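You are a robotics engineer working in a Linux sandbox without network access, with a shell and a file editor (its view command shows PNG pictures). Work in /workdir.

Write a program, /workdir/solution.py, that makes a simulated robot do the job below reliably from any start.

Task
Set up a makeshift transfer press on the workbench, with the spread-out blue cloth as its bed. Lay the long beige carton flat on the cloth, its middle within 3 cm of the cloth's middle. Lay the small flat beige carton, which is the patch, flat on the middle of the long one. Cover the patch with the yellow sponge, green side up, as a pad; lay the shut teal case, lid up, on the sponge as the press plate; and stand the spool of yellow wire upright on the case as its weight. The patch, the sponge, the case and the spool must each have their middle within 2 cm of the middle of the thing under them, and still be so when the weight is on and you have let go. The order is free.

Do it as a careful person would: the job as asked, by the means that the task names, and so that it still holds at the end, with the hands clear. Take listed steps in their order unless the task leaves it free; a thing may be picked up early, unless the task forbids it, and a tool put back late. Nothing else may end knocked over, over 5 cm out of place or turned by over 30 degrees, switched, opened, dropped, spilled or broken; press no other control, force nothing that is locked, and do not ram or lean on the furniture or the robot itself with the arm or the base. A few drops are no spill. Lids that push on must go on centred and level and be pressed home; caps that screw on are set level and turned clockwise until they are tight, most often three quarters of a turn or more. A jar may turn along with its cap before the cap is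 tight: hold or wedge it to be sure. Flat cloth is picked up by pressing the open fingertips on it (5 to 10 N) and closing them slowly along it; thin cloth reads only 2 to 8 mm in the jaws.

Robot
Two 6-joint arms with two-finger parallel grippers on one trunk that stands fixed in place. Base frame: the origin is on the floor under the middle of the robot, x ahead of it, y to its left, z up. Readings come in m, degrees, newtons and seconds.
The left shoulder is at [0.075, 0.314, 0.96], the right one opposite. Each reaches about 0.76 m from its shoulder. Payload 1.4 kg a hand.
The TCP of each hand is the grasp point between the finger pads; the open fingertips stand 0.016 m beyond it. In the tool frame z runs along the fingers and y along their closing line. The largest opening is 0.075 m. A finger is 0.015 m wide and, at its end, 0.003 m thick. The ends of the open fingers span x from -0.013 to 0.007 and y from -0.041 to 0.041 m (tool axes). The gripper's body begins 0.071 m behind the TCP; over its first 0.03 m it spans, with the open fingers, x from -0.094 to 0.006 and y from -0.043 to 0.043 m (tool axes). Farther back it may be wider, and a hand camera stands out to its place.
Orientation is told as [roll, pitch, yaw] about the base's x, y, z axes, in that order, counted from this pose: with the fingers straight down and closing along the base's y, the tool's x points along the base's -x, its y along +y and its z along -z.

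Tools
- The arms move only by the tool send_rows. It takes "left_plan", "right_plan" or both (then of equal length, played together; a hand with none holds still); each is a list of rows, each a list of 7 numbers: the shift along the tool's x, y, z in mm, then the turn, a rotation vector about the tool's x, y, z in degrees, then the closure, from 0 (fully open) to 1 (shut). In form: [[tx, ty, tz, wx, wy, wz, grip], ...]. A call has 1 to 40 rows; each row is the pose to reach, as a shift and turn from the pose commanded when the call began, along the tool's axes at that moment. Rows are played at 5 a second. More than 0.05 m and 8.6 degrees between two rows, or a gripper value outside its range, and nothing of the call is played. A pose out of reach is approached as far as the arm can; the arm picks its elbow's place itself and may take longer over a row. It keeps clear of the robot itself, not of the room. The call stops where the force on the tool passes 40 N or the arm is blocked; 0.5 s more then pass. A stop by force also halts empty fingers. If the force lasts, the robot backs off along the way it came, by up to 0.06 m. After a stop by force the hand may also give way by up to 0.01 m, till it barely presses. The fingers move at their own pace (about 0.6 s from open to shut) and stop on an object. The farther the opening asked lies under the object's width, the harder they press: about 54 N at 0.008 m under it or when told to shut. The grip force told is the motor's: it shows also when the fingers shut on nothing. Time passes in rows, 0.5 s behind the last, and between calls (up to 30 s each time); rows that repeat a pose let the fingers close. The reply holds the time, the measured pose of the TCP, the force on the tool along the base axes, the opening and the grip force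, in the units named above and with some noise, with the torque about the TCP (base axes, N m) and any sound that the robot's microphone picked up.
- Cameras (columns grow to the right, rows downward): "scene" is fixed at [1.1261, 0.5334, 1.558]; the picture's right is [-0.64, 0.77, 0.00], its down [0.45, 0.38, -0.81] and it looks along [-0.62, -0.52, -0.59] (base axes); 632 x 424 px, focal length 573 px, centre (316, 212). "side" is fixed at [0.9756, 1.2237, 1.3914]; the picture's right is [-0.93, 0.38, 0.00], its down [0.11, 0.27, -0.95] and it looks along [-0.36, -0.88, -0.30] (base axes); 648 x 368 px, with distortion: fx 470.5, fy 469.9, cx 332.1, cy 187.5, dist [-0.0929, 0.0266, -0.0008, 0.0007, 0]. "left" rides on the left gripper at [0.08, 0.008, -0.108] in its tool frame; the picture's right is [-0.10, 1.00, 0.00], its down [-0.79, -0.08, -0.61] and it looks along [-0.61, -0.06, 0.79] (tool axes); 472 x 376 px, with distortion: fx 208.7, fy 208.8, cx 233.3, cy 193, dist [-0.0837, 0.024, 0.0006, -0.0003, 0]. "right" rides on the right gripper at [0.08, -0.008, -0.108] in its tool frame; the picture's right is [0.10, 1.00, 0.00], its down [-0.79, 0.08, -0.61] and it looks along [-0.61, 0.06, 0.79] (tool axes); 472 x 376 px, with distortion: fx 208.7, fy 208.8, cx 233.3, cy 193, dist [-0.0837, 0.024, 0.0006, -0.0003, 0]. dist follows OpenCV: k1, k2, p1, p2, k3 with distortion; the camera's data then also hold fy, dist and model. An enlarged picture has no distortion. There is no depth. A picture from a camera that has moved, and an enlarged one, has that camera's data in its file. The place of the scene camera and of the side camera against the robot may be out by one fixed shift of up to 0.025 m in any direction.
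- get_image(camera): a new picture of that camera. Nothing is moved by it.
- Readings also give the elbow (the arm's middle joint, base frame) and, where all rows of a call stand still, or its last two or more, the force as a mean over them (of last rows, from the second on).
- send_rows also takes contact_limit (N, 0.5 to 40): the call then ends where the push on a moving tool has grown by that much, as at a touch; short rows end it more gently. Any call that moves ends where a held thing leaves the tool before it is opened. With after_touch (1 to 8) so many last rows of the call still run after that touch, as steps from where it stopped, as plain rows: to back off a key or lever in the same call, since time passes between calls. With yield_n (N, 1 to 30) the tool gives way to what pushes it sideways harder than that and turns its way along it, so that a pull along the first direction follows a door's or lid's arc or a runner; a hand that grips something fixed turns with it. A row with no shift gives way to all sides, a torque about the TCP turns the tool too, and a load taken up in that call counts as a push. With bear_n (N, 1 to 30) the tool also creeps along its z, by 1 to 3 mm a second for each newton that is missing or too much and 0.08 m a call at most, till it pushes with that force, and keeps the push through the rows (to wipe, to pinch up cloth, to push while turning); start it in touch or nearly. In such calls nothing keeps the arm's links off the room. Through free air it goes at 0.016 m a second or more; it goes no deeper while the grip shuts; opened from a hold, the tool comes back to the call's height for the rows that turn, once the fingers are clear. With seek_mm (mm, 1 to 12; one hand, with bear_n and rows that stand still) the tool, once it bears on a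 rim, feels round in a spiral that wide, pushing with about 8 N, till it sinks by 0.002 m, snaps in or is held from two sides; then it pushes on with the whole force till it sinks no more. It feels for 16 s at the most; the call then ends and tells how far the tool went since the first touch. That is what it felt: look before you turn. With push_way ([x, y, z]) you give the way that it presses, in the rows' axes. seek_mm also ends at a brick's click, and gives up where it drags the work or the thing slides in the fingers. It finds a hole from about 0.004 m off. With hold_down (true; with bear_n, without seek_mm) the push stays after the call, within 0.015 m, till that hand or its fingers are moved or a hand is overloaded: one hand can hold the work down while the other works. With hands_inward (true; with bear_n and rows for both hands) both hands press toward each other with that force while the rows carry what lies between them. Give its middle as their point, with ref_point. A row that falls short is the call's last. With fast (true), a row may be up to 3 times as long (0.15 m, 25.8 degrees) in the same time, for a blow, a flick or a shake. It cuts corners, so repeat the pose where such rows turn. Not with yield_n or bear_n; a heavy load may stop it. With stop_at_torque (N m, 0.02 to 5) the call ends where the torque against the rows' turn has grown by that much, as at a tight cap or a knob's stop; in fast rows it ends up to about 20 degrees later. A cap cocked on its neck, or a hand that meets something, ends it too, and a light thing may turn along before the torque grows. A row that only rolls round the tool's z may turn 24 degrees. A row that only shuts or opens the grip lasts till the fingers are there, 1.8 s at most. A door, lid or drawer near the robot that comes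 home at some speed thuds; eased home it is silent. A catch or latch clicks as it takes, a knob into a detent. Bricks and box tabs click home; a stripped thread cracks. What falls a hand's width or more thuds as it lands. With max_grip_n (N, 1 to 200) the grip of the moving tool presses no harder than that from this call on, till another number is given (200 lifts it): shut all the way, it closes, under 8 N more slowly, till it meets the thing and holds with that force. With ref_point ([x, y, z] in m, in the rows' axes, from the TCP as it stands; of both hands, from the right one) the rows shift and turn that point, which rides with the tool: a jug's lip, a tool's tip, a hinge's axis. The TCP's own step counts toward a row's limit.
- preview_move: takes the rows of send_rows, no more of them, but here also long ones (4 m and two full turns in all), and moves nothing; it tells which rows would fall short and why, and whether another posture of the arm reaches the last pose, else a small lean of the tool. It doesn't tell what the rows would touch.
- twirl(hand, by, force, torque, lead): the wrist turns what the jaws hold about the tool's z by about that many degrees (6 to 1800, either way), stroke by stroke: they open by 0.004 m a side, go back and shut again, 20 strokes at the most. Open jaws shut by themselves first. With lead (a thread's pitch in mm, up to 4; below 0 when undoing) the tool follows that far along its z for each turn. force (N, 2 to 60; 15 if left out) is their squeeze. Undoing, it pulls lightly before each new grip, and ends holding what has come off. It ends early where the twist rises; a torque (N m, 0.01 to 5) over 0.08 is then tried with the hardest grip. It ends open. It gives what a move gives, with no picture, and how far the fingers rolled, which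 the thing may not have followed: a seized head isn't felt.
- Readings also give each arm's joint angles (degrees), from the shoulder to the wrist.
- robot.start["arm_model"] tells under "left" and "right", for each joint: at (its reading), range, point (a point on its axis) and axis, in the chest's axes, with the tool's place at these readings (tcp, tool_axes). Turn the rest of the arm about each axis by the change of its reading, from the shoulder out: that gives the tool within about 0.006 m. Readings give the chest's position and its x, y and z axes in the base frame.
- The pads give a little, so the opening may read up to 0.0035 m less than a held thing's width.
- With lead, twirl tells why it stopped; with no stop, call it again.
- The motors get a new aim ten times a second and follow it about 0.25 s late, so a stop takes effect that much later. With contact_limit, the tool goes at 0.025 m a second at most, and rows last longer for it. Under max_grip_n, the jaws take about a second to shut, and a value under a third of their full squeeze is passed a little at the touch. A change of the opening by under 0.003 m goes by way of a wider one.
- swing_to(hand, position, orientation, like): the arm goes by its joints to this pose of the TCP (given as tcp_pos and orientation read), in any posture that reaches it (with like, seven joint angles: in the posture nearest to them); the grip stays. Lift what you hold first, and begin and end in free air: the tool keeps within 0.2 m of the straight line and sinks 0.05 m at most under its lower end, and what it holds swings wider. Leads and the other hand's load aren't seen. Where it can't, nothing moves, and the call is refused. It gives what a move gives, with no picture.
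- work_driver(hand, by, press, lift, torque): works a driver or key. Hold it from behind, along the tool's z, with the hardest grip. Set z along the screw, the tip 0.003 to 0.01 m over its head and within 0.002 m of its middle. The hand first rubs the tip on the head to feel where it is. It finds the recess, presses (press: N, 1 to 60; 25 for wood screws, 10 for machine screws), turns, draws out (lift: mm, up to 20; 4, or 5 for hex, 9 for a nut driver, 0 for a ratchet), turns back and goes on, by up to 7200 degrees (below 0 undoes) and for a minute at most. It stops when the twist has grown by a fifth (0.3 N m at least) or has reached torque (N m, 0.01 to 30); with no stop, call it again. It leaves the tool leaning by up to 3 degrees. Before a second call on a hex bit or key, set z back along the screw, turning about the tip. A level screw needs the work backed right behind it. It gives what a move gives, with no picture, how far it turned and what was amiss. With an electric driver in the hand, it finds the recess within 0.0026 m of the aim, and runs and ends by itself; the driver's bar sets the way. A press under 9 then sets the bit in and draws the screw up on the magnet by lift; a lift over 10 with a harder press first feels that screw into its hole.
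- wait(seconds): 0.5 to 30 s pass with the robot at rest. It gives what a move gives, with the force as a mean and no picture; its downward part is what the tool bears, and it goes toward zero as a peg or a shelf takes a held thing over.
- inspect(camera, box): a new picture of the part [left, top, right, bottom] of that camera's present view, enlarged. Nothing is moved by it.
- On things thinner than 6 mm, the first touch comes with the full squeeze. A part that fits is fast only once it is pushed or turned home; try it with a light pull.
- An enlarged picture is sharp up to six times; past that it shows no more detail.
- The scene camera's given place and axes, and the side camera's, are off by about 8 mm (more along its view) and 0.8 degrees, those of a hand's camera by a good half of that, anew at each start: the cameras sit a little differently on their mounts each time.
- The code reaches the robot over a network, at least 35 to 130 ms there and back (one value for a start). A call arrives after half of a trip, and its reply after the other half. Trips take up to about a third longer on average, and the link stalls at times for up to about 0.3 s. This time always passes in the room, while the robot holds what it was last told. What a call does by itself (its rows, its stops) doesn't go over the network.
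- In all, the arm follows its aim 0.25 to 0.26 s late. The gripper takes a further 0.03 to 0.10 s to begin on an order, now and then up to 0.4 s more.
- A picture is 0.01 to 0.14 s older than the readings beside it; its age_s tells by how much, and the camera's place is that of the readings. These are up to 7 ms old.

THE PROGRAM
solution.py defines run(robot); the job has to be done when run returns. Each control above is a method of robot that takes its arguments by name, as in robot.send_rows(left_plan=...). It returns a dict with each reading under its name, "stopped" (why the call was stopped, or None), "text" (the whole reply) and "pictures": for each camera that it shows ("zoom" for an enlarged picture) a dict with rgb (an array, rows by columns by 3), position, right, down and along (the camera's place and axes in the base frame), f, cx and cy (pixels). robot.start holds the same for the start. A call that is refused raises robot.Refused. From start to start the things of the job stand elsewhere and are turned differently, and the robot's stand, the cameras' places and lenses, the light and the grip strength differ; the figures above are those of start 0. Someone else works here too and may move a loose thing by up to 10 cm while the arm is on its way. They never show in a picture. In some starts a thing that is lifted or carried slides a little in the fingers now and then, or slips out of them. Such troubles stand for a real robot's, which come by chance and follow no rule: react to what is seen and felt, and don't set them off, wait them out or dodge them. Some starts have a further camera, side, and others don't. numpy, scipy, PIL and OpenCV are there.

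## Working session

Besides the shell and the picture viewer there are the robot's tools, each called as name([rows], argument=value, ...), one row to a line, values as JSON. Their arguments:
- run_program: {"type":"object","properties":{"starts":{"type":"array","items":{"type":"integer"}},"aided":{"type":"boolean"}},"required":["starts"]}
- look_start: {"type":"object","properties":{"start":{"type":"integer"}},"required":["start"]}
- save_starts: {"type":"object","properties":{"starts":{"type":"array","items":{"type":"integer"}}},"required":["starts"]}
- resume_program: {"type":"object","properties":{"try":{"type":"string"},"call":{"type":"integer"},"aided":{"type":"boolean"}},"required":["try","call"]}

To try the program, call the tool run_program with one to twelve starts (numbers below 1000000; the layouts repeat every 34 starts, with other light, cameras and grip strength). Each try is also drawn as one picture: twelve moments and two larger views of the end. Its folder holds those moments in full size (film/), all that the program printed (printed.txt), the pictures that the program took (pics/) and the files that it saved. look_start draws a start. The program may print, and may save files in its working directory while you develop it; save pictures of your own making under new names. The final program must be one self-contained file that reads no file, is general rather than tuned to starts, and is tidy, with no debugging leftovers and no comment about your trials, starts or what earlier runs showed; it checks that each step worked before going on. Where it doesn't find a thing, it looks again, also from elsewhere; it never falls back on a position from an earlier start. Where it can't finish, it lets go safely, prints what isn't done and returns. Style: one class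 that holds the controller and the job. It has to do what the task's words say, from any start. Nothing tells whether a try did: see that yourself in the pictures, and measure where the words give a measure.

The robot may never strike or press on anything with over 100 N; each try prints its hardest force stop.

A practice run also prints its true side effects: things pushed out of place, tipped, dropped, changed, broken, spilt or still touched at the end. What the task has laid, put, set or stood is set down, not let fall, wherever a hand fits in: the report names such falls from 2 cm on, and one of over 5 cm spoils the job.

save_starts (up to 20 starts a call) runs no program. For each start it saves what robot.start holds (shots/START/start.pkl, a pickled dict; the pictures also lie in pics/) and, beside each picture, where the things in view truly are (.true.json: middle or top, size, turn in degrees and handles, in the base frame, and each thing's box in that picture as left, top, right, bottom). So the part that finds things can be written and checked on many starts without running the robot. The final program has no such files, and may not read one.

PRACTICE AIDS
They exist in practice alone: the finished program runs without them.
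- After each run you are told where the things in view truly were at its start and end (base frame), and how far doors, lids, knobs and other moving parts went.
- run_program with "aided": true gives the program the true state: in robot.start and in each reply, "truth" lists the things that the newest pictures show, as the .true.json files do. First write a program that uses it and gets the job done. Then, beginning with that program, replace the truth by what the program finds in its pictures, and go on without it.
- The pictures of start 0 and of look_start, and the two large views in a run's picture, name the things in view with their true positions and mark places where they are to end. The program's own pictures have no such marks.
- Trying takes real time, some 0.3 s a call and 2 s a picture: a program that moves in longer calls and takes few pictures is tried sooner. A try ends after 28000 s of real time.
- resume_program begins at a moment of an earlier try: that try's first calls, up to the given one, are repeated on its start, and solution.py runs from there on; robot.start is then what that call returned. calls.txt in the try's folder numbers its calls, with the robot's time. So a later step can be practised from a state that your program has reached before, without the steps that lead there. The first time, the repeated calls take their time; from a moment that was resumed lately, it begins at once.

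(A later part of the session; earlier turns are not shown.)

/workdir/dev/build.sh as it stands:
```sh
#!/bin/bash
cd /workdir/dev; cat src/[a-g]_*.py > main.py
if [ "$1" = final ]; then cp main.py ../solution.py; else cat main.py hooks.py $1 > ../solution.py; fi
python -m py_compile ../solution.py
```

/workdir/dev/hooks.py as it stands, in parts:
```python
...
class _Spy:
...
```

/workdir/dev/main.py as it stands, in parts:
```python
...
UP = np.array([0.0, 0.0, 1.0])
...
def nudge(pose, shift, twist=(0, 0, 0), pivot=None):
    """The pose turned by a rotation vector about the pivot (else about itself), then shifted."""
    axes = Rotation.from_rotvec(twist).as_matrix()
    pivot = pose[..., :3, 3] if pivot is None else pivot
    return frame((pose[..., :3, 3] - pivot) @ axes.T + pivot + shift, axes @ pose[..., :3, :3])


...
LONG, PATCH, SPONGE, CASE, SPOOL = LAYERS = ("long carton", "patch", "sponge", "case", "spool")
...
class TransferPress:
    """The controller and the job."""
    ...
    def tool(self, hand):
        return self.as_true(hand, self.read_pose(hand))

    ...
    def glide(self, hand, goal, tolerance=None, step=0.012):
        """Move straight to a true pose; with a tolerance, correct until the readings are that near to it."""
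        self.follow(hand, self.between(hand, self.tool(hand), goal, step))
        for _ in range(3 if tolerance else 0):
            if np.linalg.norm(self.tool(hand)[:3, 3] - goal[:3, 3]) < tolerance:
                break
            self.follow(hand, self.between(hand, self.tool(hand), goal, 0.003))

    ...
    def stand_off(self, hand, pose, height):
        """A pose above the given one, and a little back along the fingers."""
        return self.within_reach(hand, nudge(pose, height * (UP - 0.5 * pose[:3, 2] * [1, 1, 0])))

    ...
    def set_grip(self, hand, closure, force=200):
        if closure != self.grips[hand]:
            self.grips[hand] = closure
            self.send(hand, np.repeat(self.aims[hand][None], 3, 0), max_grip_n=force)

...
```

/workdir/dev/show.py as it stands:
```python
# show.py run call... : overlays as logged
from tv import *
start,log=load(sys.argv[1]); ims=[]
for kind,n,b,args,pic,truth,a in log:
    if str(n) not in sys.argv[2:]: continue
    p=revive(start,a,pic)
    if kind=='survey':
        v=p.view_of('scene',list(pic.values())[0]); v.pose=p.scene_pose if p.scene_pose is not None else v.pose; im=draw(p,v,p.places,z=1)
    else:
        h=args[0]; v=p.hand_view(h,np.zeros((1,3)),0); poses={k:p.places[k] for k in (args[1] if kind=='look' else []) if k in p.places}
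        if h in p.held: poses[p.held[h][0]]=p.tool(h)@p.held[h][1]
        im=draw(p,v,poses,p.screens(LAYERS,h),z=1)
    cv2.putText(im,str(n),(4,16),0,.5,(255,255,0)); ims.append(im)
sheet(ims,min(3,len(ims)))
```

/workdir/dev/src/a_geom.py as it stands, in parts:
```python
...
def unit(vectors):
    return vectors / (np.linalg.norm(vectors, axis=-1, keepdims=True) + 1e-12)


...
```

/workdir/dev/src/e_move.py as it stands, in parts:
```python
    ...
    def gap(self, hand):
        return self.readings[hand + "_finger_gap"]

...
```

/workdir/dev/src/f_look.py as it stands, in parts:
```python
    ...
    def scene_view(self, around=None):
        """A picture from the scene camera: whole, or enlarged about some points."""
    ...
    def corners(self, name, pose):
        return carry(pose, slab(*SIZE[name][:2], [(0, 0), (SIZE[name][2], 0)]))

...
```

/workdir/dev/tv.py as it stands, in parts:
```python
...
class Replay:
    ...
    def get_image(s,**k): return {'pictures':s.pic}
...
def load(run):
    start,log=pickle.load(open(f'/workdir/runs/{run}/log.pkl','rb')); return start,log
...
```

run_program(starts=[5,34,56,54,43,60,64,44,52,63,36,37], aided=true)

```text
start 5: the program ran to its end; ended at 348 s after 211 calls; force stops 0; side effects: none; picture: runs/018_start5/film.png
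truly, at the start (base frame, m): test leads carton middle [0.83, 0.187, 0.908], turned 90.0 degrees; microfibre cloth middle [0.574, -0.069, 0.903], its own corners [[0.754, -0.224, 0.903], [0.727, 0.099, 0.904], [0.405, 0.079, 0.903], [0.431, -0.243, 0.905]], 100% lying open; bits carton middle [0.646, 0.122, 0.906], turned -90.0 degrees; sponge middle [0.559, -0.344, 0.916]; teal bit case middle [0.572, 0.155, 0.908], turned 90.0 degrees; small yellow wire spool middle [0.75, -0.33, 0.92], turned 97.0 degrees; bit case lid middle [0.572, 0.155, 0.921], turned 90.0 degrees
truly, at the end (base frame, m): test leads carton middle [0.575, -0.067, 0.913], turned 65.0 degrees; microfibre cloth middle [0.574, -0.067, 0.903], its own corners [[0.755, -0.216, 0.903], [0.725, 0.104, 0.904], [0.406, 0.079, 0.903], [0.433, -0.243, 0.906]], 100% lying open; bits carton middle [0.576, -0.069, 0.927], turned -116.0 degrees; sponge middle [0.578, -0.068, 0.948]; teal bit case middle [0.578, -0.07, 0.972], turned 54.0 degrees; small yellow wire spool middle [0.577, -0.067, 1.01], turned 114.0 degrees; bit case lid middle [0.578, -0.07, 0.985], turned 54.0 degrees
truly, parts that move: right steel bench drawer slides from 0 (shut) to 415 (open) mm: 0 at the start, 0 to 0 on the way, 0 at the end
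The press is set up.

start 34: the program ran to its end; ended at 394 s after 243 calls; force stops 0; side effects: none; picture: runs/018_start34/film.png
truly, at the start (base frame, m): test leads carton middle [0.544, 0.354, 0.908], turned 135.0 degrees; microfibre cloth middle [0.526, 0.004, 0.903], its own corners [[0.762, 0.021, 0.903], [0.515, 0.231, 0.904], [0.301, -0.011, 0.903], [0.547, -0.22, 0.905]], 100% lying open; bits carton middle [0.378, 0.233, 0.906], turned 50.0 degrees; sponge middle [0.788, -0.185, 0.916]; teal bit case middle [0.327, 0.122, 0.908], turned 135.0 degrees; small yellow wire spool middle [0.672, -0.164, 0.92], turned -128.0 degrees; bit case lid middle [0.327, 0.122, 0.921], turned 135.0 degrees
truly, at the end (base frame, m): test leads carton middle [0.529, 0.017, 0.913], turned 55.0 degrees; microfibre cloth middle [0.53, 0.006, 0.903], its own corners [[0.764, 0.021, 0.903], [0.518, 0.231, 0.904], [0.308, -0.012, 0.903], [0.545, -0.217, 0.906]], 100% lying open; bits carton middle [0.577, 0.068, 0.911], turned 83.0 degrees; sponge middle [0.528, 0.019, 0.937]; teal bit case middle [0.524, 0.02, 0.961], turned 122.0 degrees; small yellow wire spool middle [0.529, 0.018, 0.999], turned -79.0 degrees; bit case lid middle [0.524, 0.02, 0.974], turned 122.0 degrees
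truly, parts that move: right steel bench drawer slides from 0 (shut) to 415 (open) mm: 0 at the start, 0 to 0 on the way, 0 at the end
The press is set up.

start 56: the program ran to its end; ended at 358 s after 211 calls; force stops 0; side effects: none; picture: runs/018_start56/film.png
truly, at the start (base frame, m): test leads carton middle [0.794, 0.043, 0.908], turned 90.0 degrees; microfibre cloth middle [0.524, -0.119, 0.903], its own corners [[0.704, -0.274, 0.903], [0.677, 0.049, 0.904], [0.355, 0.029, 0.903], [0.381, -0.293, 0.905]], 100% lying open; bits carton middle [0.622, 0.133, 0.906], turned -28.0 degrees; sponge middle [0.641, -0.458, 0.916]; teal bit case middle [0.526, 0.105, 0.908], turned 90.0 degrees; small yellow wire spool middle [0.715, -0.375, 0.92], turned 84.0 degrees; bit case lid middle [0.526, 0.105, 0.921], turned 90.0 degrees
truly, at the end (base frame, m): test leads carton middle [0.526, -0.122, 0.913], turned 70.0 degrees; microfibre cloth middle [0.524, -0.119, 0.903], its own corners [[0.704, -0.273, 0.903], [0.674, 0.048, 0.908], [0.355, 0.029, 0.903], [0.381, -0.293, 0.905]], 100% lying open; bits carton middle [0.524, -0.122, 0.927], turned -21.0 degrees; sponge middle [0.528, -0.12, 0.948]; teal bit case middle [0.526, -0.122, 0.972], turned 49.0 degrees; small yellow wire spool middle [0.525, -0.12, 1.01], turned 110.0 degrees; bit case lid middle [0.526, -0.122, 0.985], turned 49.0 degrees
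truly, parts that move: right steel bench drawer slides from 0 (shut) to 415 (open) mm: 0 at the start, 0 to 0 on the way, 0 at the end
The press is set up.

start 54: the program ran to its end; ended at 481 s after 291 calls; force stops 0; side effects: none; picture: runs/018_start54/film.png
truly, at the start (base frame, m): test leads carton middle [0.732, 0.137, 0.908], turned 90.0 degrees; microfibre cloth middle [0.574, -0.069, 0.903], its own corners [[0.754, -0.224, 0.903], [0.727, 0.099, 0.904], [0.405, 0.079, 0.903], [0.431, -0.243, 0.905]], 100% lying open; bits carton middle [0.725, 0.192, 0.906], turned -85.0 degrees; sponge middle [0.487, -0.31, 0.916]; teal bit case middle [0.522, 0.155, 0.908], turned 90.0 degrees; small yellow wire spool middle [0.735, -0.413, 0.92], turned 179.0 degrees; bit case lid middle [0.522, 0.155, 0.921], turned 90.0 degrees
truly, at the end (base frame, m): test leads carton middle [0.577, -0.07, 0.913], turned 61.0 degrees; microfibre cloth middle [0.574, -0.069, 0.903], its own corners [[0.754, -0.224, 0.903], [0.727, 0.099, 0.904], [0.405, 0.079, 0.903], [0.431, -0.243, 0.905]], 100% lying open; bits carton middle [0.58, -0.075, 0.927], turned -118.0 degrees; sponge middle [0.582, -0.072, 0.949]; teal bit case middle [0.584, -0.075, 0.973], turned 111.0 degrees; small yellow wire spool middle [0.737, -0.417, 0.92], turned 180.0 degrees; bit case lid middle [0.584, -0.075, 0.986], turned 111.0 degrees
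truly, parts that move: right steel bench drawer slides from 0 (shut) to 415 (open) mm: 0 at the start, 0 to 0 on the way, 0 at the end
Looking again: the case slipped out of the fingers
Not done, since the spool cannot be brought within reach. Not in place: spool.

start 43: the program ran to its end; ended at 291 s after 173 calls; force stops 0; side effects: none; picture: runs/018_start43/film.png
truly, at the start (base frame, m): test leads carton middle [0.758, -0.146, 0.908], turned 90.0 degrees; microfibre cloth middle [0.474, -0.369, 0.903], its own corners [[0.654, -0.524, 0.903], [0.627, -0.201, 0.904], [0.305, -0.221, 0.903], [0.331, -0.543, 0.905]], 100% lying open; bits carton middle [0.543, -0.17, 0.906], turned -28.0 degrees; sponge middle [0.503, -0.675, 0.916]; teal bit case middle [0.447, -0.145, 0.908], turned 90.0 degrees; small yellow wire spool middle [0.662, -0.707, 0.92], turned 59.0 degrees; bit case lid middle [0.447, -0.145, 0.921], turned 90.0 degrees
truly, at the end (base frame, m): test leads carton middle [0.483, -0.363, 0.913], turned 86.0 degrees; microfibre cloth middle [0.477, -0.367, 0.903], its own corners [[0.652, -0.522, 0.903], [0.632, -0.201, 0.904], [0.315, -0.217, 0.903], [0.331, -0.54, 0.906]], 100% lying open; bits carton middle [0.485, -0.363, 0.927], turned -15.0 degrees; sponge middle [0.488, -0.364, 0.948]; teal bit case middle [0.487, -0.364, 0.972], turned 83.0 degrees; small yellow wire spool middle [0.487, -0.364, 1.01], turned 80.0 degrees; bit case lid middle [0.487, -0.364, 0.985], turned 83.0 degrees
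truly, parts that move: right steel bench drawer slides from 0 (shut) to 415 (open) mm: 0 at the start, 0 to 0 on the way, 0 at the end
The press is set up.

start 60: the program ran to its end; ended at 279 s after 140 calls; force stops 0; side effects: none; picture: runs/018_start60/film.png
truly, at the start (base frame, m): test leads carton middle [0.743, 0.038, 0.908], turned 90.0 degrees; microfibre cloth middle [0.474, -0.169, 0.903], its own corners [[0.654, -0.324, 0.903], [0.627, -0.001, 0.904], [0.305, -0.021, 0.903], [0.331, -0.343, 0.905]], 100% lying open; bits carton middle [0.629, 0.037, 0.906], turned 179.0 degrees; sponge middle [0.358, -0.431, 0.916]; teal bit case middle [0.45, 0.055, 0.908], turned 90.0 degrees; small yellow wire spool middle [0.691, -0.368, 0.92], turned -149.0 degrees; bit case lid middle [0.45, 0.055, 0.921], turned 90.0 degrees
truly, at the end (base frame, m): test leads carton middle [0.48, -0.166, 0.913], turned 44.0 degrees; microfibre cloth middle [0.474, -0.169, 0.903], its own corners [[0.654, -0.324, 0.903], [0.627, -0.001, 0.904], [0.305, -0.021, 0.903], [0.331, -0.343, 0.905]], 100% lying open; bits carton middle [0.625, 0.039, 0.906], turned -178.0 degrees; sponge middle [0.358, -0.431, 0.916]; teal bit case middle [0.45, 0.055, 0.908], turned 90.0 degrees; small yellow wire spool middle [0.691, -0.368, 0.92], turned -149.0 degrees; bit case lid middle [0.45, 0.055, 0.921], turned 90.0 degrees
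truly, parts that move: right steel bench drawer slides from 0 (shut) to 415 (open) mm: 0 at the start, 0 to 0 on the way, 0 at the end
Looking again: the fingers did not get a good hold of the patch
Looking again: the fingers did not get a good hold of the patch
Looking again: the fingers did not get a good hold of the patch
Looking again: the fingers did not get a good hold of the patch
Looking again: the fingers did not get a good hold of the patch
Looking again: the fingers did not get a good hold of the patch
Not done, since time and again the fingers did not get a good hold of the patch. Not in place: patch, sponge, case, spool.

start 64: the program ran to its end; ended at 354 s after 227 calls; force stops 0; side effects: none; picture: runs/018_start64/film.png
truly, at the start (base frame, m): test leads carton middle [0.594, 0.376, 0.908], turned 135.0 degrees; microfibre cloth middle [0.526, -0.067, 0.903], its own corners [[0.762, -0.049, 0.903], [0.515, 0.16, 0.904], [0.301, -0.082, 0.903], [0.547, -0.291, 0.905]], 100% lying open; bits carton middle [0.421, 0.134, 0.906], turned 22.0 degrees; sponge middle [0.67, -0.231, 0.916]; teal bit case middle [0.366, 0.091, 0.908], turned 135.0 degrees; small yellow wire spool middle [0.832, -0.235, 0.92], turned -100.0 degrees; bit case lid middle [0.366, 0.091, 0.921], turned 135.0 degrees
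truly, at the end (base frame, m): test leads carton middle [0.526, -0.061, 0.913], turned 49.0 degrees; microfibre cloth middle [0.526, -0.067, 0.903], its own corners [[0.762, -0.049, 0.903], [0.515, 0.16, 0.904], [0.301, -0.082, 0.903], [0.547, -0.291, 0.905]], 100% lying open; bits carton middle [0.529, -0.061, 0.927], turned 29.0 degrees; sponge middle [0.531, -0.061, 0.949]; teal bit case middle [0.532, -0.062, 0.972], turned 120.0 degrees; small yellow wire spool middle [0.525, -0.064, 1.01], turned -75.0 degrees; bit case lid middle [0.532, -0.063, 0.985], turned 120.0 degrees
truly, parts that move: right steel bench drawer slides from 0 (shut) to 415 (open) mm: 0 at the start, 0 to 0 on the way, 0 at the end; parts scale tare button slides from 0 (shut) to 2 (open) mm: -0 at the start, -0 to -0 on the way, -0 at the end
Looking again: the patch slipped out of the fingers
Looking again: the patch is not where it was
The press is set up.

start 44: the program ran to its end; ended at 194 s after 102 calls; force stops 0; side effects: none; picture: runs/018_start44/film.png
truly, at the start (base frame, m): test leads carton middle [0.825, 0.184, 0.908], turned 90.0 degrees; microfibre cloth middle [0.574, -0.069, 0.903], its own corners [[0.754, -0.224, 0.903], [0.727, 0.099, 0.904], [0.405, 0.079, 0.903], [0.431, -0.243, 0.905]], 100% lying open; bits carton middle [0.683, 0.195, 0.906], turned 78.0 degrees; sponge middle [0.515, -0.321, 0.916]; teal bit case middle [0.576, 0.155, 0.908], turned 90.0 degrees; small yellow wire spool middle [0.82, -0.225, 0.92], turned -174.0 degrees; bit case lid middle [0.576, 0.155, 0.921], turned 90.0 degrees
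truly, at the end (base frame, m): test leads carton middle [0.814, 0.181, 0.908], turned 91.0 degrees; microfibre cloth middle [0.574, -0.069, 0.903], its own corners [[0.754, -0.224, 0.903], [0.727, 0.099, 0.904], [0.405, 0.079, 0.903], [0.431, -0.243, 0.905]], 100% lying open; bits carton middle [0.683, 0.195, 0.906], turned 78.0 degrees; sponge middle [0.515, -0.321, 0.916]; teal bit case middle [0.564, 0.15, 0.908], turned 84.0 degrees; small yellow wire spool middle [0.82, -0.225, 0.92], turned -174.0 degrees; bit case lid middle [0.564, 0.15, 0.921], turned 84.0 degrees
truly, parts that move: right steel bench drawer slides from 0 (shut) to 415 (open) mm: 0 at the start, 0 to 0 on the way, 0 at the end
Looking again: the long carton is not where it was
Not done, since the long carton cannot be brought within reach. Not in place: long carton, patch, sponge, case, spool.

start 52: the program ran to its end; ended at 443 s after 274 calls; force stops 0; side effects: spool d0 tipped; case e3 tipped; sponge tipped; spool d0 on the floor; picture: runs/018_start52/film.png
truly, at the start (base frame, m): test leads carton middle [0.818, 0.137, 0.908], turned 90.0 degrees; microfibre cloth middle [0.524, -0.119, 0.903], its own corners [[0.704, -0.274, 0.903], [0.677, 0.049, 0.904], [0.355, 0.029, 0.903], [0.381, -0.293, 0.905]], 100% lying open; bits carton middle [0.596, 0.093, 0.906], turned -142.0 degrees; sponge middle [0.579, -0.439, 0.916]; teal bit case middle [0.485, 0.105, 0.908], turned 90.0 degrees; small yellow wire spool middle [0.711, -0.432, 0.92], turned 88.0 degrees; bit case lid middle [0.485, 0.105, 0.921], turned 90.0 degrees
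truly, at the end (base frame, m): test leads carton middle [0.529, -0.118, 0.913], turned 51.0 degrees; microfibre cloth middle [0.525, -0.12, 0.903], its own corners [[0.704, -0.274, 0.903], [0.677, 0.049, 0.904], [0.355, 0.028, 0.903], [0.381, -0.293, 0.905]], 100% lying open; bits carton middle [0.531, -0.119, 0.927], turned -157.0 degrees; sponge middle [0.453, -0.199, 0.947]; teal bit case middle [0.432, -0.227, 0.923], turned 177.0 degrees; small yellow wire spool middle [-0.286, -0.454, 0.027], turned 54.0 degrees; bit case lid middle [0.432, -0.227, 0.91], turned 177.0 degrees
truly, parts that move: right steel bench drawer slides from 0 (shut) to 415 (open) mm: 0 at the start, 0 to 0 on the way, 0 at the end
Looking again: the long carton slipped out of the fingers
Looking again: the long carton slipped out of the fingers
Not done, since the sponge was not found. Not in place: sponge, case, spool.

start 63: the program ran to its end; ended at 361 s after 223 calls; force stops 0; side effects: none; picture: runs/018_start63/film.png
truly, at the start (base frame, m): test leads carton middle [0.816, 0.13, 0.908], turned 90.0 degrees; microfibre cloth middle [0.574, -0.119, 0.903], its own corners [[0.754, -0.274, 0.903], [0.727, 0.049, 0.904], [0.405, 0.029, 0.903], [0.431, -0.293, 0.905]], 100% lying open; bits carton middle [0.655, 0.089, 0.906], turned -134.0 degrees; sponge middle [0.498, -0.405, 0.916]; teal bit case middle [0.476, 0.105, 0.908], turned 90.0 degrees; small yellow wire spool middle [0.618, -0.42, 0.92], turned -158.0 degrees; bit case lid middle [0.476, 0.105, 0.921], turned 90.0 degrees
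truly, at the end (base frame, m): test leads carton middle [0.578, -0.122, 0.913], turned 54.0 degrees; microfibre cloth middle [0.574, -0.119, 0.903], its own corners [[0.754, -0.274, 0.903], [0.727, 0.049, 0.904], [0.405, 0.029, 0.903], [0.431, -0.293, 0.905]], 100% lying open; bits carton middle [0.578, -0.124, 0.927], turned -127.0 degrees; sponge middle [0.58, -0.122, 0.948]; teal bit case middle [0.584, -0.124, 0.972], turned 108.0 degrees; small yellow wire spool middle [0.587, -0.12, 1.01], turned -122.0 degrees; bit case lid middle [0.585, -0.123, 0.985], turned 108.0 degrees
truly, parts that move: right steel bench drawer slides from 0 (shut) to 415 (open) mm: 0 at the start, 0 to 0 on the way, 0 at the end
The press is set up.

start 36: the program ran to its end; ended at 291 s after 177 calls; force stops 0; side effects: none; picture: runs/018_start36/film.png
truly, at the start (base frame, m): test leads carton middle [0.685, 0.03, 0.908], turned 90.0 degrees; microfibre cloth middle [0.474, -0.169, 0.903], its own corners [[0.654, -0.324, 0.903], [0.627, -0.001, 0.904], [0.305, -0.021, 0.903], [0.331, -0.343, 0.905]], 100% lying open; bits carton middle [0.559, 0.043, 0.906], turned 20.0 degrees; sponge middle [0.405, -0.496, 0.916]; teal bit case middle [0.463, 0.055, 0.908], turned 90.0 degrees; small yellow wire spool middle [0.717, -0.323, 0.92], turned 107.0 degrees; bit case lid middle [0.463, 0.055, 0.921], turned 90.0 degrees
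truly, at the end (base frame, m): test leads carton middle [0.477, -0.17, 0.913], turned 44.0 degrees; microfibre cloth middle [0.474, -0.169, 0.903], its own corners [[0.654, -0.324, 0.903], [0.627, -0.001, 0.904], [0.305, -0.021, 0.903], [0.331, -0.343, 0.905]], 100% lying open; bits carton middle [0.479, -0.172, 0.927], turned 10.0 degrees; sponge middle [0.481, -0.172, 0.948]; teal bit case middle [0.484, -0.173, 0.972], turned 107.0 degrees; small yellow wire spool middle [0.485, -0.172, 1.01], turned 129.0 degrees; bit case lid middle [0.485, -0.173, 0.985], turned 107.0 degrees
truly, parts that move: right steel bench drawer slides from 0 (shut) to 415 (open) mm: 0 at the start, 0 to 0 on the way, 0 at the end
The press is set up.

start 37: the program ran to its end; ended at 306 s after 199 calls; force stops 0; side effects: none; picture: runs/018_start37/film.png
truly, at the start (base frame, m): test leads carton middle [0.698, 0.131, 0.908], turned 90.0 degrees; microfibre cloth middle [0.474, -0.069, 0.903], its own corners [[0.654, -0.224, 0.903], [0.627, 0.099, 0.904], [0.305, 0.079, 0.903], [0.331, -0.243, 0.905]], 100% lying open; bits carton middle [0.546, 0.199, 0.906], turned 96.0 degrees; sponge middle [0.418, -0.368, 0.916]; teal bit case middle [0.423, 0.155, 0.908], turned 90.0 degrees; small yellow wire spool middle [0.701, -0.38, 0.92], turned -52.0 degrees; bit case lid middle [0.423, 0.155, 0.921], turned 90.0 degrees; right steel bench drawer middle [0.721, 0.016, 0.778], slid to 0.0 (shut 0.0, open 0.415)
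truly, at the end (base frame, m): test leads carton middle [0.476, -0.069, 0.913], turned 47.0 degrees; microfibre cloth middle [0.474, -0.069, 0.903], its own corners [[0.654, -0.224, 0.903], [0.627, 0.099, 0.904], [0.305, 0.079, 0.903], [0.331, -0.243, 0.905]], 100% lying open; bits carton middle [0.475, -0.07, 0.927], turned 46.0 degrees; sponge middle [0.475, -0.07, 0.948]; teal bit case middle [0.474, -0.072, 0.972], turned 46.0 degrees; small yellow wire spool middle [0.474, -0.071, 1.01], turned -13.0 degrees; bit case lid middle [0.474, -0.072, 0.985], turned 46.0 degrees
truly, parts that move: right steel bench drawer slides from 0 (shut) to 415 (open) mm: 0 at the start, 0 to 0 on the way, 0 at the end
The press is set up.
```

```bash
cd /workdir/dev; cat > vb.sh <<'E'
#!/bin/bash
# vb.sh run from to [grep -v pattern]
awk -F'[][]' -v a=$2 -v b=$3 '$2>=a && $2<=b' /workdir/runs/$1/verbose.txt | grep -v "${4:-^NONE}" | sed 's/  */ /g; s/long carton/long/g; s/calls [0-9]* //' | cut -c1-${W:-170}
E
chmod +x vb.sh; grep "== \(pick\|put\|slide\|look_\)\|RAISED" ../runs/018_start34/verbose.txt | cut -c1-60 | tr '\n' ';'; echo; grep "patch.*TRUE" ../runs/018_start34/verbose.txt | sed 's/  */ /g' | cut -c1-130
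```

```text
[10] == pick ['long carton'] clock 11.2 real 12;[25] == put ['left', True] clock 41.9 real 37;[44] == pick ['patch'] clock 70.2 real 93;[55] == put ['left', True] clock 91.5 real 111;[72] == slide ['sponge'] clock 120.0 real 149;[97] == pick ['spool'] clock 170.3 real 204;[108] == put ['right', False] clock 189.3 real 232;[124] == pick ['sponge'] clock 209.2 real 260;[136] == put ['right', True] clock 230.4 real 292;[153] == pick ['case'] clock 257.1 real 366;[162] == put ['right', True] clock 274.6 real 381;[179] == pick ['spool'] clock 298.6 real 414;[191] == put ['right', True] clock 316.1 real 435;[213] == pick ['spool'] clock 346.6 real 485;[224] == put ['left', True] clock 367.8 real 503;
[10] patch [359.3 232.4 900. ] y139 t0.0 TRUE [378. 233. 906.] y140 t0
[44] patch [359.1 232.1 900. ] y139 t0.0 TRUE [378. 233. 906.] y140 t0
[47] patch [359.1 232.1 900. ] y141 t0.0 TRUE [378. 233. 906.] y140 t0
[50] patch [359.1 232.1 900. ] y141 t0.0 TRUE [378. 233. 906.] y140 t0
[58] held patch 1.0 [13.2 -0.3 14.3] [547.4 81.6 955.8] y147 t0.8 TRUE [564. 86. 961.] y147 t1
[63] held patch 0.87 [14.1 -0.3 13.1] [513.3 13.1 933.8] y148 t0.2 TRUE [529. 18. 940.] y147 t0
[69] patch [512.9 16.1 921.8] y156 t0.5 TRUE [529. 19. 927.] y147 t0
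[72] patch [510. 12.8 922.2] y145 t0.7 TRUE [529. 19. 927.] y147 t0
[97] patch [509.8 12.7 922. ] y145 t0.6 TRUE [529. 19. 927.] y147 t0
[124] patch [509.8 12.7 922. ] y145 t0.5 TRUE [529. 19. 927.] y147 t0
[140] patch [510.8 14.6 921.7] y146 t0.4 TRUE [529. 19. 927.] y147 t0
[144] patch [510.7 14.2 921.5] y146 t0.9 TRUE [529. 19. 927.] y147 t0
[150] patch [510.7 14.2 921.5] y146 t0.9 TRUE [577. 68. 911.] y173 t0
[153] patch [511.4 14.6 922. ] y147 t0.0 TRUE [577. 68. 911.] y173 t0
[165] patch [511.4 14.6 922. ] y147 t0.0 TRUE [577. 68. 911.] y173 t0
[169] patch [511.4 14.6 922. ] y147 t0.0 TRUE [577. 68. 911.] y173 t0
[176] patch [511.4 14.6 922. ] y147 t0.0 TRUE [577. 68. 911.] y173 t0
[179] patch [518.7 19. 922. ] y148 t0.0 TRUE [577. 68. 911.] y173 t0
[194] patch [518.7 19. 922. ] y148 t0.0 TRUE [577. 68. 911.] y173 t0
[201] patch [518.7 19. 922. ] y148 t0.0 TRUE [577. 68. 911.] y173 t0
[210] patch [518.7 19. 922. ] y148 t0.0 TRUE [577. 68. 911.] y173 t0
[213] patch [522.4 24.4 922. ] y147 t0.0 TRUE [577. 68. 911.] y173 t0
[216] patch [522.4 24.4 922. ] y147 t0.0 TRUE [577. 68. 911.] y173 t0
[220] patch [522.4 24.4 922. ] y147 t0.0 TRUE [577. 68. 911.] y173 t0
[227] patch [522.4 24.4 922. ] y147 t0.0 TRUE [577. 68. 911.] y173 t0
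[231] patch [522.4 24.4 922. ] y147 t0.0 TRUE [577. 68. 911.] y173 t0
[240] patch [522.4 24.4 922. ] y147 t0.0 TRUE [577. 68. 911.] y173 t0
[243] patch [519.1 20.4 922. ] y146 t0.0 TRUE [577. 68. 911.] y173 t0
```

```bash
cd /workdir/dev; ./vb.sh 018_start34 136 153 " spool\| case"; python show.py 018_start34 140 144 150 153 165 243
```

```text
[136] glide right [ 682.8 -219.2 953.3] y-143 t53.8 miss [-0.5 0.1 2.9] slack 3 F [-8.8, 0.5, -1.9] gap 0.0528
[136] == put ['right', True] clock 230.4 real 292
[137] travel right [515.3 -74.8 990.1] y-145 t53.9 miss [-1.3 -0.2 -4.4] slack 115 F [-1.5, -1.3, -0.6] gap 0.0528
[140] look right True err [-23.4 -9.9 -3.1] [ 1.4 0.8 -0.4] {'long': 1.0, 'patch': 1.0}
[140] long [511.1 12.8 906. ] y-36 t0.0 TRUE [529. 17. 913.] y145 t0
[140] patch [510.8 14.6 921.7] y146 t0.4 TRUE [529. 19. 927.] y147 t0
[140] held sponge 0.71 [ 5.3 0.3 27.1] [526.6 -65.2 966.2] y35 t0.8 TRUE [546. -59. 982.] y90 tNone
[141] travel right [495.6 3.7 984. ] y-145 t53.9 miss [ 1. -0.2 4.3] slack 98 F [0.5, 0.1, 1.5] gap 0.0528
[142] glide right [495.6 3.7 968. ] y-145 t53.9 miss [-0.8 -0.4 -0. ] slack 106 F [0.3, -1.4, 1.5] gap 0.0528
[144] look right True err [-20.1 -9.8 -3.7] [ 1.5 0.8 -0.6] {'long': 0.93, 'patch': 0.49}
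[144] long [511.1 12.9 906. ] y-36 t0.0 TRUE [529. 17. 913.] y145 t0
[144] patch [510.7 14.2 921.5] y146 t0.9 TRUE [529. 19. 927.] y147 t0
[144] held sponge 0.78 [ 5.1 0.3 27.3] [513.5 14.4 947.1] y35 t0.4 TRUE [531. 19. 963.] y90 tNone
[145] glide right [495.2 3.1 960.7] y-145 t53.9 miss [ 1. -0.1 0.6] slack 112 F [1.3, 0.6, 2.0] gap 0.0528
[146] glide right [495.2 3.1 949.7] y-145 t53.9 miss [-0.2 0.5 1.9] slack 117 F [1.1, -0.1, 2.9] gap 0.0528
[147] grip right (0.0,) 0.0747 0.1
[148] glide right [ 475.1 -10.5 1011.4] y-146 t54.2 miss [ 0.8 -0. -7.4] slack 108 F [-0.1, -0.5, -2.7] gap 0.0747
[150] look right True err [-20.6 -9.6 -3.2] [ 1.2 1.5 -0.2] {'long': 0.92, 'patch': 0.0, 'sponge': 0.44}
[150] long [510.7 13.2 906. ] y-37 t0.0 TRUE [529. 17. 913.] y145 t0
[150] patch [510.7 14.2 921.5] y146 t0.9 TRUE [577. 68. 911.] y173 t0
[150] sponge [512.7 12.4 929.3] y36 t7.3 TRUE [528. 18. 937.] y90 tNone
[151] travel right [ 340. -300.9 1080. ] y180 t28.0 miss [-1.5 -1.5 2.6] slack 36 F [-0.8, 1.6, -1.7] gap 0.0747
[153] survey [513.5 4.5] [0.53, 0.006, 0.903] ['long', 'patch', 'sponge']
[153] long [510.9 12.7 906. ] y-35 t0.0 TRUE [529. 17. 913.] y145 t0
[153] patch [511.4 14.6 922. ] y147 t0.0 TRUE [577. 68. 911.] y173 t0
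[153] sponge [517. 18. 932.3] y41 t1.1 TRUE [528. 18. 937.] y90 tNone
[153] == move ['case', True] clock 257.1 real 366
[153] == pick ['case'] clock 257.1 real 366
[153] grip right (0.0, 10) 0.0747 0.1
```

View /workdir/dev/v.png

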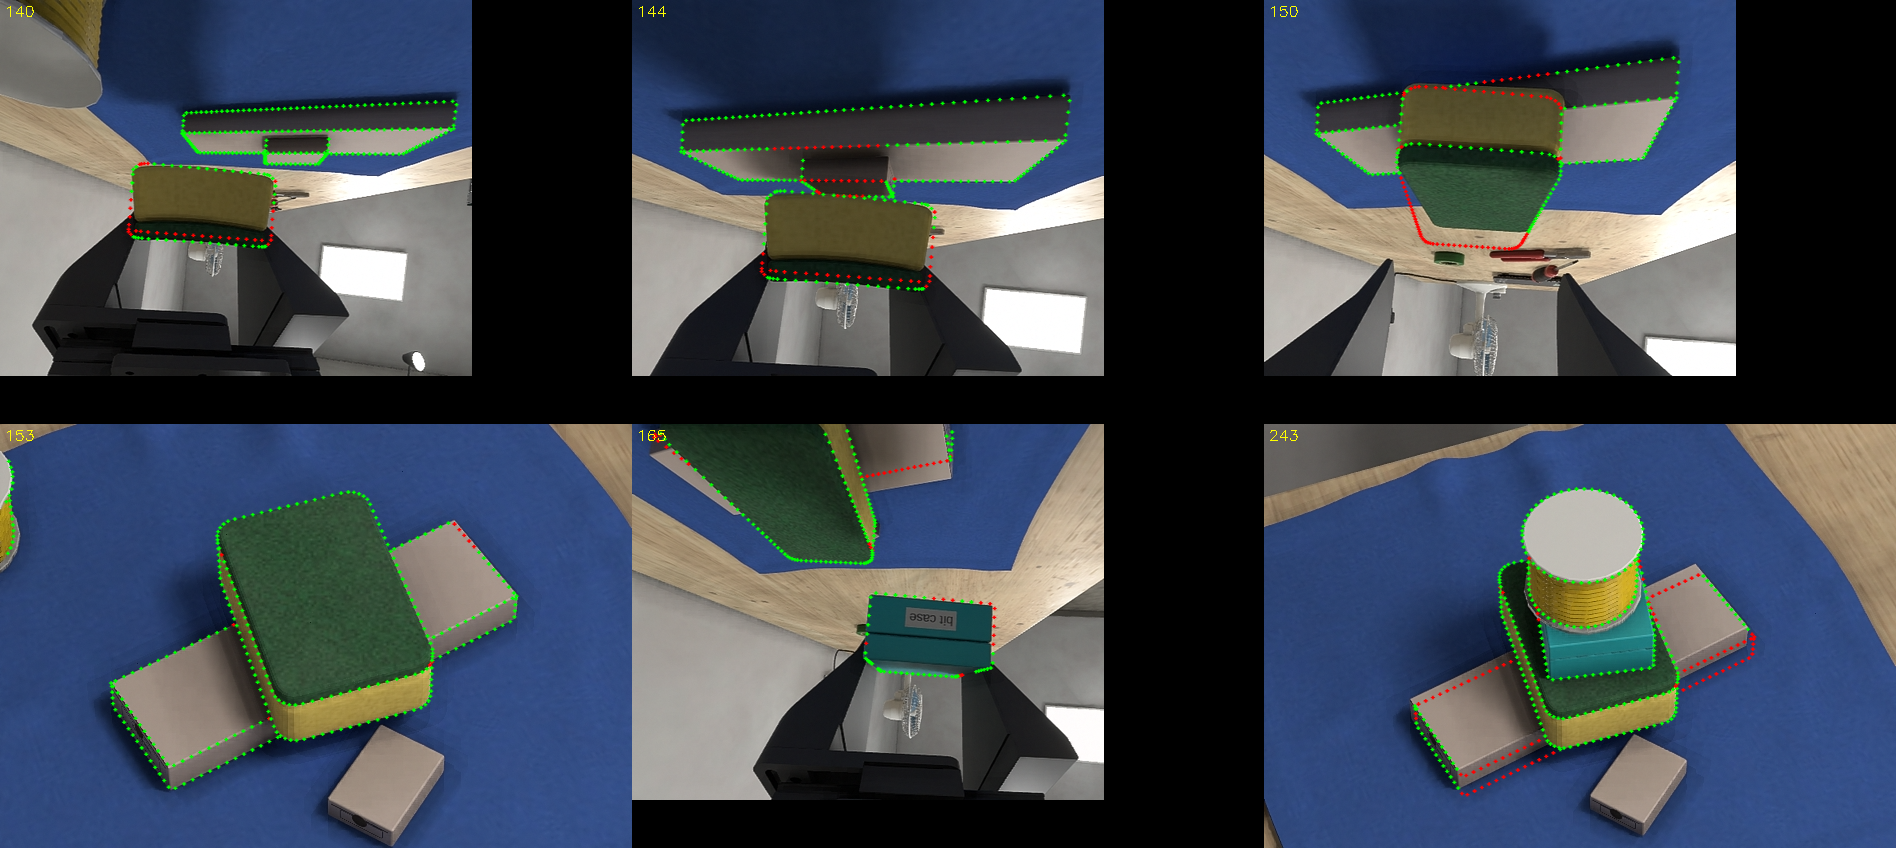

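```bash
cd /workdir/dev; cat > x6.py <<'E'

def run(robot):
    start, log = pickle.load(open('/workdir/runs/018_start34/log.pkl', 'rb'))
    st = [e for e in log if e[1] == 144][0][-1]
    spy = _Spy(robot); spy.start = start
    p = TransferPress(spy); p.__dict__.update(st); h = 'right'
    def tell(tag):
        r = spy.get_image(camera='scene'); print(tag, {t['name'][:6]: t['centre'] for t in r['truth'] if t['name'] in ('bits carton', 'sponge')}, p.readings[h + '_contact_force'])
    p.readings = spy.wait(seconds=0.5); tell('start')
    T = p.tool(h)
    for dz in (7, 10, 13, 16, 18):
        p.glide(h, nudge(T, -dz / 1000 * UP), step=0.004); tell(dz)
    p.set_grip(h, 0.0); tell('open')
    p.glide(h, p.stand_off(h, p.tool(h), 0.06)); tell('up')
E
./build.sh x6.py; cat > jumps.py <<'E'
import sys,pickle,numpy as np,glob
from main import *
TN={LONG:'test leads carton',PATCH:'bits carton',SPONGE:'sponge',CASE:'teal bit case',SPOOL:'small yellow wire spool'}
for run in sorted(sum((glob.glob('/workdir/runs/'+a+'*') for a in sys.argv[1:]),[])):
    start,log=pickle.load(open(run+'/log.pkl','rb')); last={t['name']:(0,np.array(t['centre']),False) for t in start.get('truth',[])}
    for kind,n,b,args,pic,truth,a in log:
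        if not truth: continue
        for k,tn in TN.items():
            if tn not in truth: continue
            c=np.array(truth[tn]['centre']); held=k in [x[0] for x in a['held'].values()]
            if tn in last and np.linalg.norm(c-last[tn][1])>.012 and not held and not last[tn][2]: print(run[-11:],k,last[tn][0],n,last[tn][1],c,f'{np.linalg.norm(c-last[tn][1])*1000:.0f}', 'strokes',len(a.get('strokes',[])))
            last[tn]=(n,c,held)
E
python jumps.py 017 018 | cut -c1-140
```

```text
/017_start1 sponge 82 89 [ 0.481 -0.404  0.916] [ 0.478 -0.359  0.916] 45 strokes 0
/017_start4 spool 159 167 [ 0.806 -0.133  0.92 ] [ 0.731 -0.15   0.92 ] 77 strokes 0
/017_start4 spool 173 182 [ 0.731 -0.15   0.92 ] [ 0.669 -0.164  0.923] 64 strokes 0
/017_start5 long carton 17 24 [0.83  0.187 0.908] [0.762 0.184 0.908] 68 strokes 0
018_start34 sponge 89 97 [ 0.788 -0.185  0.916] [ 0.71  -0.202  0.916] 80 strokes 1
018_start34 patch 144 150 [0.529 0.019 0.927] [0.577 0.068 0.911] 70 strokes 1
018_start36 sponge 90 97 [ 0.405 -0.496  0.916] [ 0.384 -0.46   0.916] 42 strokes 1
018_start43 spool 140 147 [ 0.662 -0.707  0.92 ] [ 0.616 -0.663  0.92 ] 64 strokes 1
/018_start5 long carton 23 29 [0.83  0.187 0.908] [0.762 0.184 0.908] 68 strokes 1
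018_start52 long carton 24 34 [0.818 0.137 0.908] [0.749 0.132 0.908] 69 strokes 1
018_start52 long carton 62 73 [0.739 0.132 0.908] [0.727 0.132 0.908] 12 strokes 1
018_start52 sponge 149 156 [ 0.579 -0.439  0.916] [ 0.568 -0.415  0.916] 26 strokes 2
018_start52 sponge 230 236 [ 0.53  -0.116  0.949] [ 0.453 -0.199  0.947] 113 strokes 2
018_start52 case 230 236 [ 0.517 -0.123  0.973] [ 0.432 -0.227  0.923] 143 strokes 2
018_start54 case 189 199 [0.479 0.056 0.913] [0.512 0.032 0.913] 41 strokes 0
018_start56 long carton 22 28 [0.794 0.043 0.908] [0.731 0.071 0.908] 69 strokes 1
018_start56 sponge 125 133 [ 0.641 -0.458  0.916] [ 0.622 -0.416  0.916] 46 strokes 2
018_start63 long carton 44 55 [0.815 0.13  0.908] [0.746 0.131 0.908] 69 strokes 2
018_start64 patch 87 90 [0.421 0.136 0.906] [0.439 0.192 0.906] 59 strokes 0
018_start64 spool 190 200 [ 0.832 -0.235  0.92 ] [ 0.755 -0.239  0.92 ] 77 strokes 1
```

resume_program(try="018_start34", call=144, aided=true)

```text
start 34: the program ran to its end; ended at 255 s after 16 calls; force stops 0; side effects: none; picture: runs/019_start34/film.png
truly, at the start (base frame, m): test leads carton middle [0.544, 0.354, 0.908], turned 135.0 degrees; microfibre cloth middle [0.526, 0.004, 0.903], its own corners [[0.762, 0.021, 0.903], [0.515, 0.231, 0.904], [0.301, -0.011, 0.903], [0.547, -0.22, 0.905]], 100% lying open; bits carton middle [0.378, 0.233, 0.906], turned 50.0 degrees; sponge middle [0.788, -0.185, 0.916]; teal bit case middle [0.327, 0.122, 0.908], turned 135.0 degrees; small yellow wire spool middle [0.672, -0.164, 0.92], turned -128.0 degrees; bit case lid middle [0.327, 0.122, 0.921], turned 135.0 degrees
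truly, at the end (base frame, m): test leads carton middle [0.529, 0.017, 0.913], turned 55.0 degrees; microfibre cloth middle [0.53, 0.006, 0.903], its own corners [[0.764, 0.021, 0.903], [0.518, 0.231, 0.904], [0.308, -0.012, 0.903], [0.545, -0.217, 0.906]], 100% lying open; bits carton middle [0.609, 0.075, 0.911], turned 85.0 degrees; sponge middle [0.528, 0.017, 0.937]; teal bit case middle [0.327, 0.122, 0.908], turned 135.0 degrees; small yellow wire spool middle [0.533, -0.155, 0.925], turned -96.0 degrees; bit case lid middle [0.327, 0.122, 0.921], turned 135.0 degrees; right steel bench drawer middle [0.64, 0.238, 0.778], slid to 0.0 (shut 0.0, open 0.415)
truly, parts that move: right steel bench drawer slides from 0 (shut) to 415 (open) mm: 0 at the start, 0 to 0 on the way, 0 at the end
start {'bits c': [0.529, 0.019, 0.927], 'sponge': [0.531, 0.019, 0.963]} [0.4, -0.4, 2.3]
7 {'bits c': [0.529, 0.019, 0.927], 'sponge': [0.531, 0.019, 0.954]} [1.9, 0.6, 2.3]
10 {'bits c': [0.529, 0.019, 0.927], 'sponge': [0.531, 0.02, 0.951]} [2.2, 1.2, 0.9]
13 {'bits c': [0.529, 0.019, 0.927], 'sponge': [0.531, 0.02, 0.949]} [6.3, 4.4, 1.4]
16 {'bits c': [0.609, 0.075, 0.911], 'sponge': [0.532, 0.02, 0.948]} [3.9, 2.4, 0.7]
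18 {'bits c': [0.609, 0.075, 0.911], 'sponge': [0.528, 0.018, 0.943]} [-3.4, -2.4, -0.2]
open {'bits c': [0.609, 0.075, 0.911], 'sponge': [0.528, 0.017, 0.937]} [-3.4, -2.5, -0.5]
up {'bits c': [0.609, 0.075, 0.911], 'sponge': [0.528, 0.017, 0.937]} [-0.7, -0.7, -2.6]
```

```bash
cd /workdir/dev; cat > x6.py <<'E'

def run(robot):
    start, log = pickle.load(open('/workdir/runs/018_start34/log.pkl', 'rb'))
    st = [e for e in log if e[1] == 144][0][-1]
    spy = _Spy(robot); spy.start = start
    p = TransferPress(spy); p.__dict__.update(st); h = 'right'
    def tell(tag, zoom=False):
        r = spy.get_image(camera='right')
        T = {t['name']: t for t in r['truth']}
        print(tag, {n[:6]: T[n]['centre'] for n in ('bits carton', 'sponge') if n in T}, p.readings[h + '_contact_force'], p.gap(h), np.round(p.tool(h)[:3,3]*1000,1))
        if zoom: print(T['sponge']); spy.inspect(camera='right', box=[130, 60, 350, 235])
        return T
    p.readings = spy.wait(seconds=0.5); tell('start')
    T = p.tool(h)
    p.glide(h, nudge(T, -10 / 1000 * UP), step=0.004); tell(10, True)
    p.scene_view(p.corners(PATCH, p.places[PATCH]))
    p.set_grip(h, 0.0); tell('open')
    p.glide(h, p.stand_off(h, p.tool(h), 0.06)); tell('up')
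E
./build.sh x6.py
```

```text
(no output)
```

resume_program(try="018_start34", call=144, aided=true)

```text
start 34: the program ran to its end; ended at 252 s after 10 calls; force stops 0; side effects: none; picture: runs/020_start34/film.png
truly, at the start (base frame, m): test leads carton middle [0.544, 0.354, 0.908], turned 135.0 degrees; microfibre cloth middle [0.526, 0.004, 0.903], its own corners [[0.762, 0.021, 0.903], [0.515, 0.231, 0.904], [0.301, -0.011, 0.903], [0.547, -0.22, 0.905]], 100% lying open; bits carton middle [0.378, 0.233, 0.906], turned 50.0 degrees; sponge middle [0.788, -0.185, 0.916]; teal bit case middle [0.327, 0.122, 0.908], turned 135.0 degrees; small yellow wire spool middle [0.672, -0.164, 0.92], turned -128.0 degrees; bit case lid middle [0.327, 0.122, 0.921], turned 135.0 degrees
truly, at the end (base frame, m): test leads carton middle [0.529, 0.017, 0.913], turned 55.0 degrees; microfibre cloth middle [0.53, 0.006, 0.903], its own corners [[0.764, 0.021, 0.903], [0.517, 0.231, 0.904], [0.308, -0.012, 0.903], [0.545, -0.217, 0.906]], 100% lying open; bits carton middle [0.529, 0.019, 0.927], turned 57.0 degrees; sponge middle [0.531, 0.019, 0.949]; teal bit case middle [0.327, 0.122, 0.908], turned 135.0 degrees; small yellow wire spool middle [0.533, -0.155, 0.925], turned -96.0 degrees; bit case lid middle [0.327, 0.122, 0.921], turned 135.0 degrees; right steel bench drawer middle [0.64, 0.238, 0.778], slid to 0.0 (shut 0.0, open 0.415)
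truly, parts that move: right steel bench drawer slides from 0 (shut) to 415 (open) mm: 0 at the start, 0 to 0 on the way, 0 at the end
start {'bits c': [0.529, 0.019, 0.927], 'sponge': [0.531, 0.019, 0.963]} [0.4, -1.4, 1.7] 0.0527 [498.    3.6 967.3]
10 {'bits c': [0.529, 0.019, 0.927], 'sponge': [0.531, 0.019, 0.953]} [0.0, -0.3, 2.7] 0.0527 [498.1   3.5 957.5]
{'name': 'sponge', 'centre': [0.531, 0.019, 0.953], 'corners': [[0.516, -0.032, 0.941], [0.585, 0.024, 0.94], [0.545, 0.071, 0.94], [0.478, 0.015, 0.94]], 'top_z': 0.969}
open {'bits c': [0.529, 0.019, 0.927], 'sponge': [0.531, 0.019, 0.949]} [-3.1, -2.4, -0.3] 0.0749 [497.5   2.8 953.9]
up {'bits c': [0.529, 0.019, 0.927], 'sponge': [0.531, 0.019, 0.949]} [0.1, 0.2, -2.8] 0.0749 [ 479.1  -10.  1013.1]
```

```bash
cd /workdir/dev; cat > x6.py <<'E'

def run(robot):
    start, log = pickle.load(open('/workdir/runs/018_start34/log.pkl', 'rb'))
    st = [e for e in log if e[1] == 144][0][-1]
    spy = _Spy(robot); spy.start = start
    p = TransferPress(spy); p.__dict__.update(st); h = 'right'
    def tell(tag):
        r = spy.get_image(camera='scene')
        T = {t['name']: t for t in r['truth']}
        print(tag, {n[:4]: T[n]['centre'] for n in ('bits carton', 'sponge') if n in T}, np.round(p.tool(h)[2,3]*1000,1))
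        return 'bits carton' not in T or T['bits carton']['centre'][2] > .92
    p.readings = spy.wait(seconds=0.5)
    T = p.tool(h); fw = unit(T[:3, 2] * [1, 1, 0])
    for f, s, yaw in ((-8, 0, 0), (8, 0, 0), (0, 6, 0), (0, -6, 0), (0, 0, 20), (0, 0, -20), (4, 0, 0), (0, 0, 0)):
        U = nudge(T, f / 1000 * fw + s / 1000 * T[:3, 1], np.radians(yaw) * UP, np.r_[p.places[PATCH][:3, 3]])
        p.glide(h, U, 0.002); p.glide(h, nudge(U, -0.019 * UP), step=0.004)
        ok = tell((f, s, yaw))
        p.glide(h, U)
        if not ok: break
    tell('end')
E
./build.sh x6.py
```

```text
(no output)
```

resume_program(try="018_start34", call=144, aided=true)

```text
start 34: the program ran to its end; ended at 271 s after 24 calls; force stops 0; side effects: sponge is still touched; picture: runs/021_start34/film.png
truly, at the start (base frame, m): test leads carton middle [0.544, 0.354, 0.908], turned 135.0 degrees; microfibre cloth middle [0.526, 0.004, 0.903], its own corners [[0.762, 0.021, 0.903], [0.515, 0.231, 0.904], [0.301, -0.011, 0.903], [0.547, -0.22, 0.905]], 100% lying open; bits carton middle [0.378, 0.233, 0.906], turned 50.0 degrees; sponge middle [0.788, -0.185, 0.916]; teal bit case middle [0.327, 0.122, 0.908], turned 135.0 degrees; small yellow wire spool middle [0.672, -0.164, 0.92], turned -128.0 degrees; bit case lid middle [0.327, 0.122, 0.921], turned 135.0 degrees
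truly, at the end (base frame, m): test leads carton middle [0.529, 0.017, 0.913], turned 55.0 degrees; microfibre cloth middle [0.53, 0.006, 0.903], its own corners [[0.765, 0.021, 0.903], [0.518, 0.231, 0.904], [0.308, -0.012, 0.903], [0.545, -0.217, 0.906]], 100% lying open; bits carton middle [0.614, 0.065, 0.911], turned 80.0 degrees; sponge middle [0.533, 0.016, 0.955]; teal bit case middle [0.327, 0.122, 0.908], turned 135.0 degrees; small yellow wire spool middle [0.533, -0.155, 0.925], turned -96.0 degrees; bit case lid middle [0.327, 0.122, 0.921], turned 135.0 degrees; right steel bench drawer middle [0.64, 0.238, 0.778], slid to 0.0 (shut 0.0, open 0.415); pliers middle [0.75, 0.345, 0.908], turned 165.0 degrees
truly, parts that move: right steel bench drawer slides from 0 (shut) to 415 (open) mm: 0 at the start, 0 to 0 on the way, 0 at the end
(-8, 0, 0) {'bits': [0.529, 0.019, 0.927], 'spon': [0.524, 0.015, 0.949]} 953.3
(8, 0, 0) {'bits': [0.529, 0.019, 0.927], 'spon': [0.538, 0.028, 0.949]} 953.4
(0, 6, 0) {'bits': [0.529, 0.019, 0.927], 'spon': [0.528, 0.026, 0.95]} 953.7
(0, -6, 0) {'bits': [0.614, 0.065, 0.911], 'spon': [0.533, 0.015, 0.943]} 947.4
end {'bits': [0.614, 0.065, 0.911], 'spon': [0.533, 0.016, 0.955]} 960.9
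```

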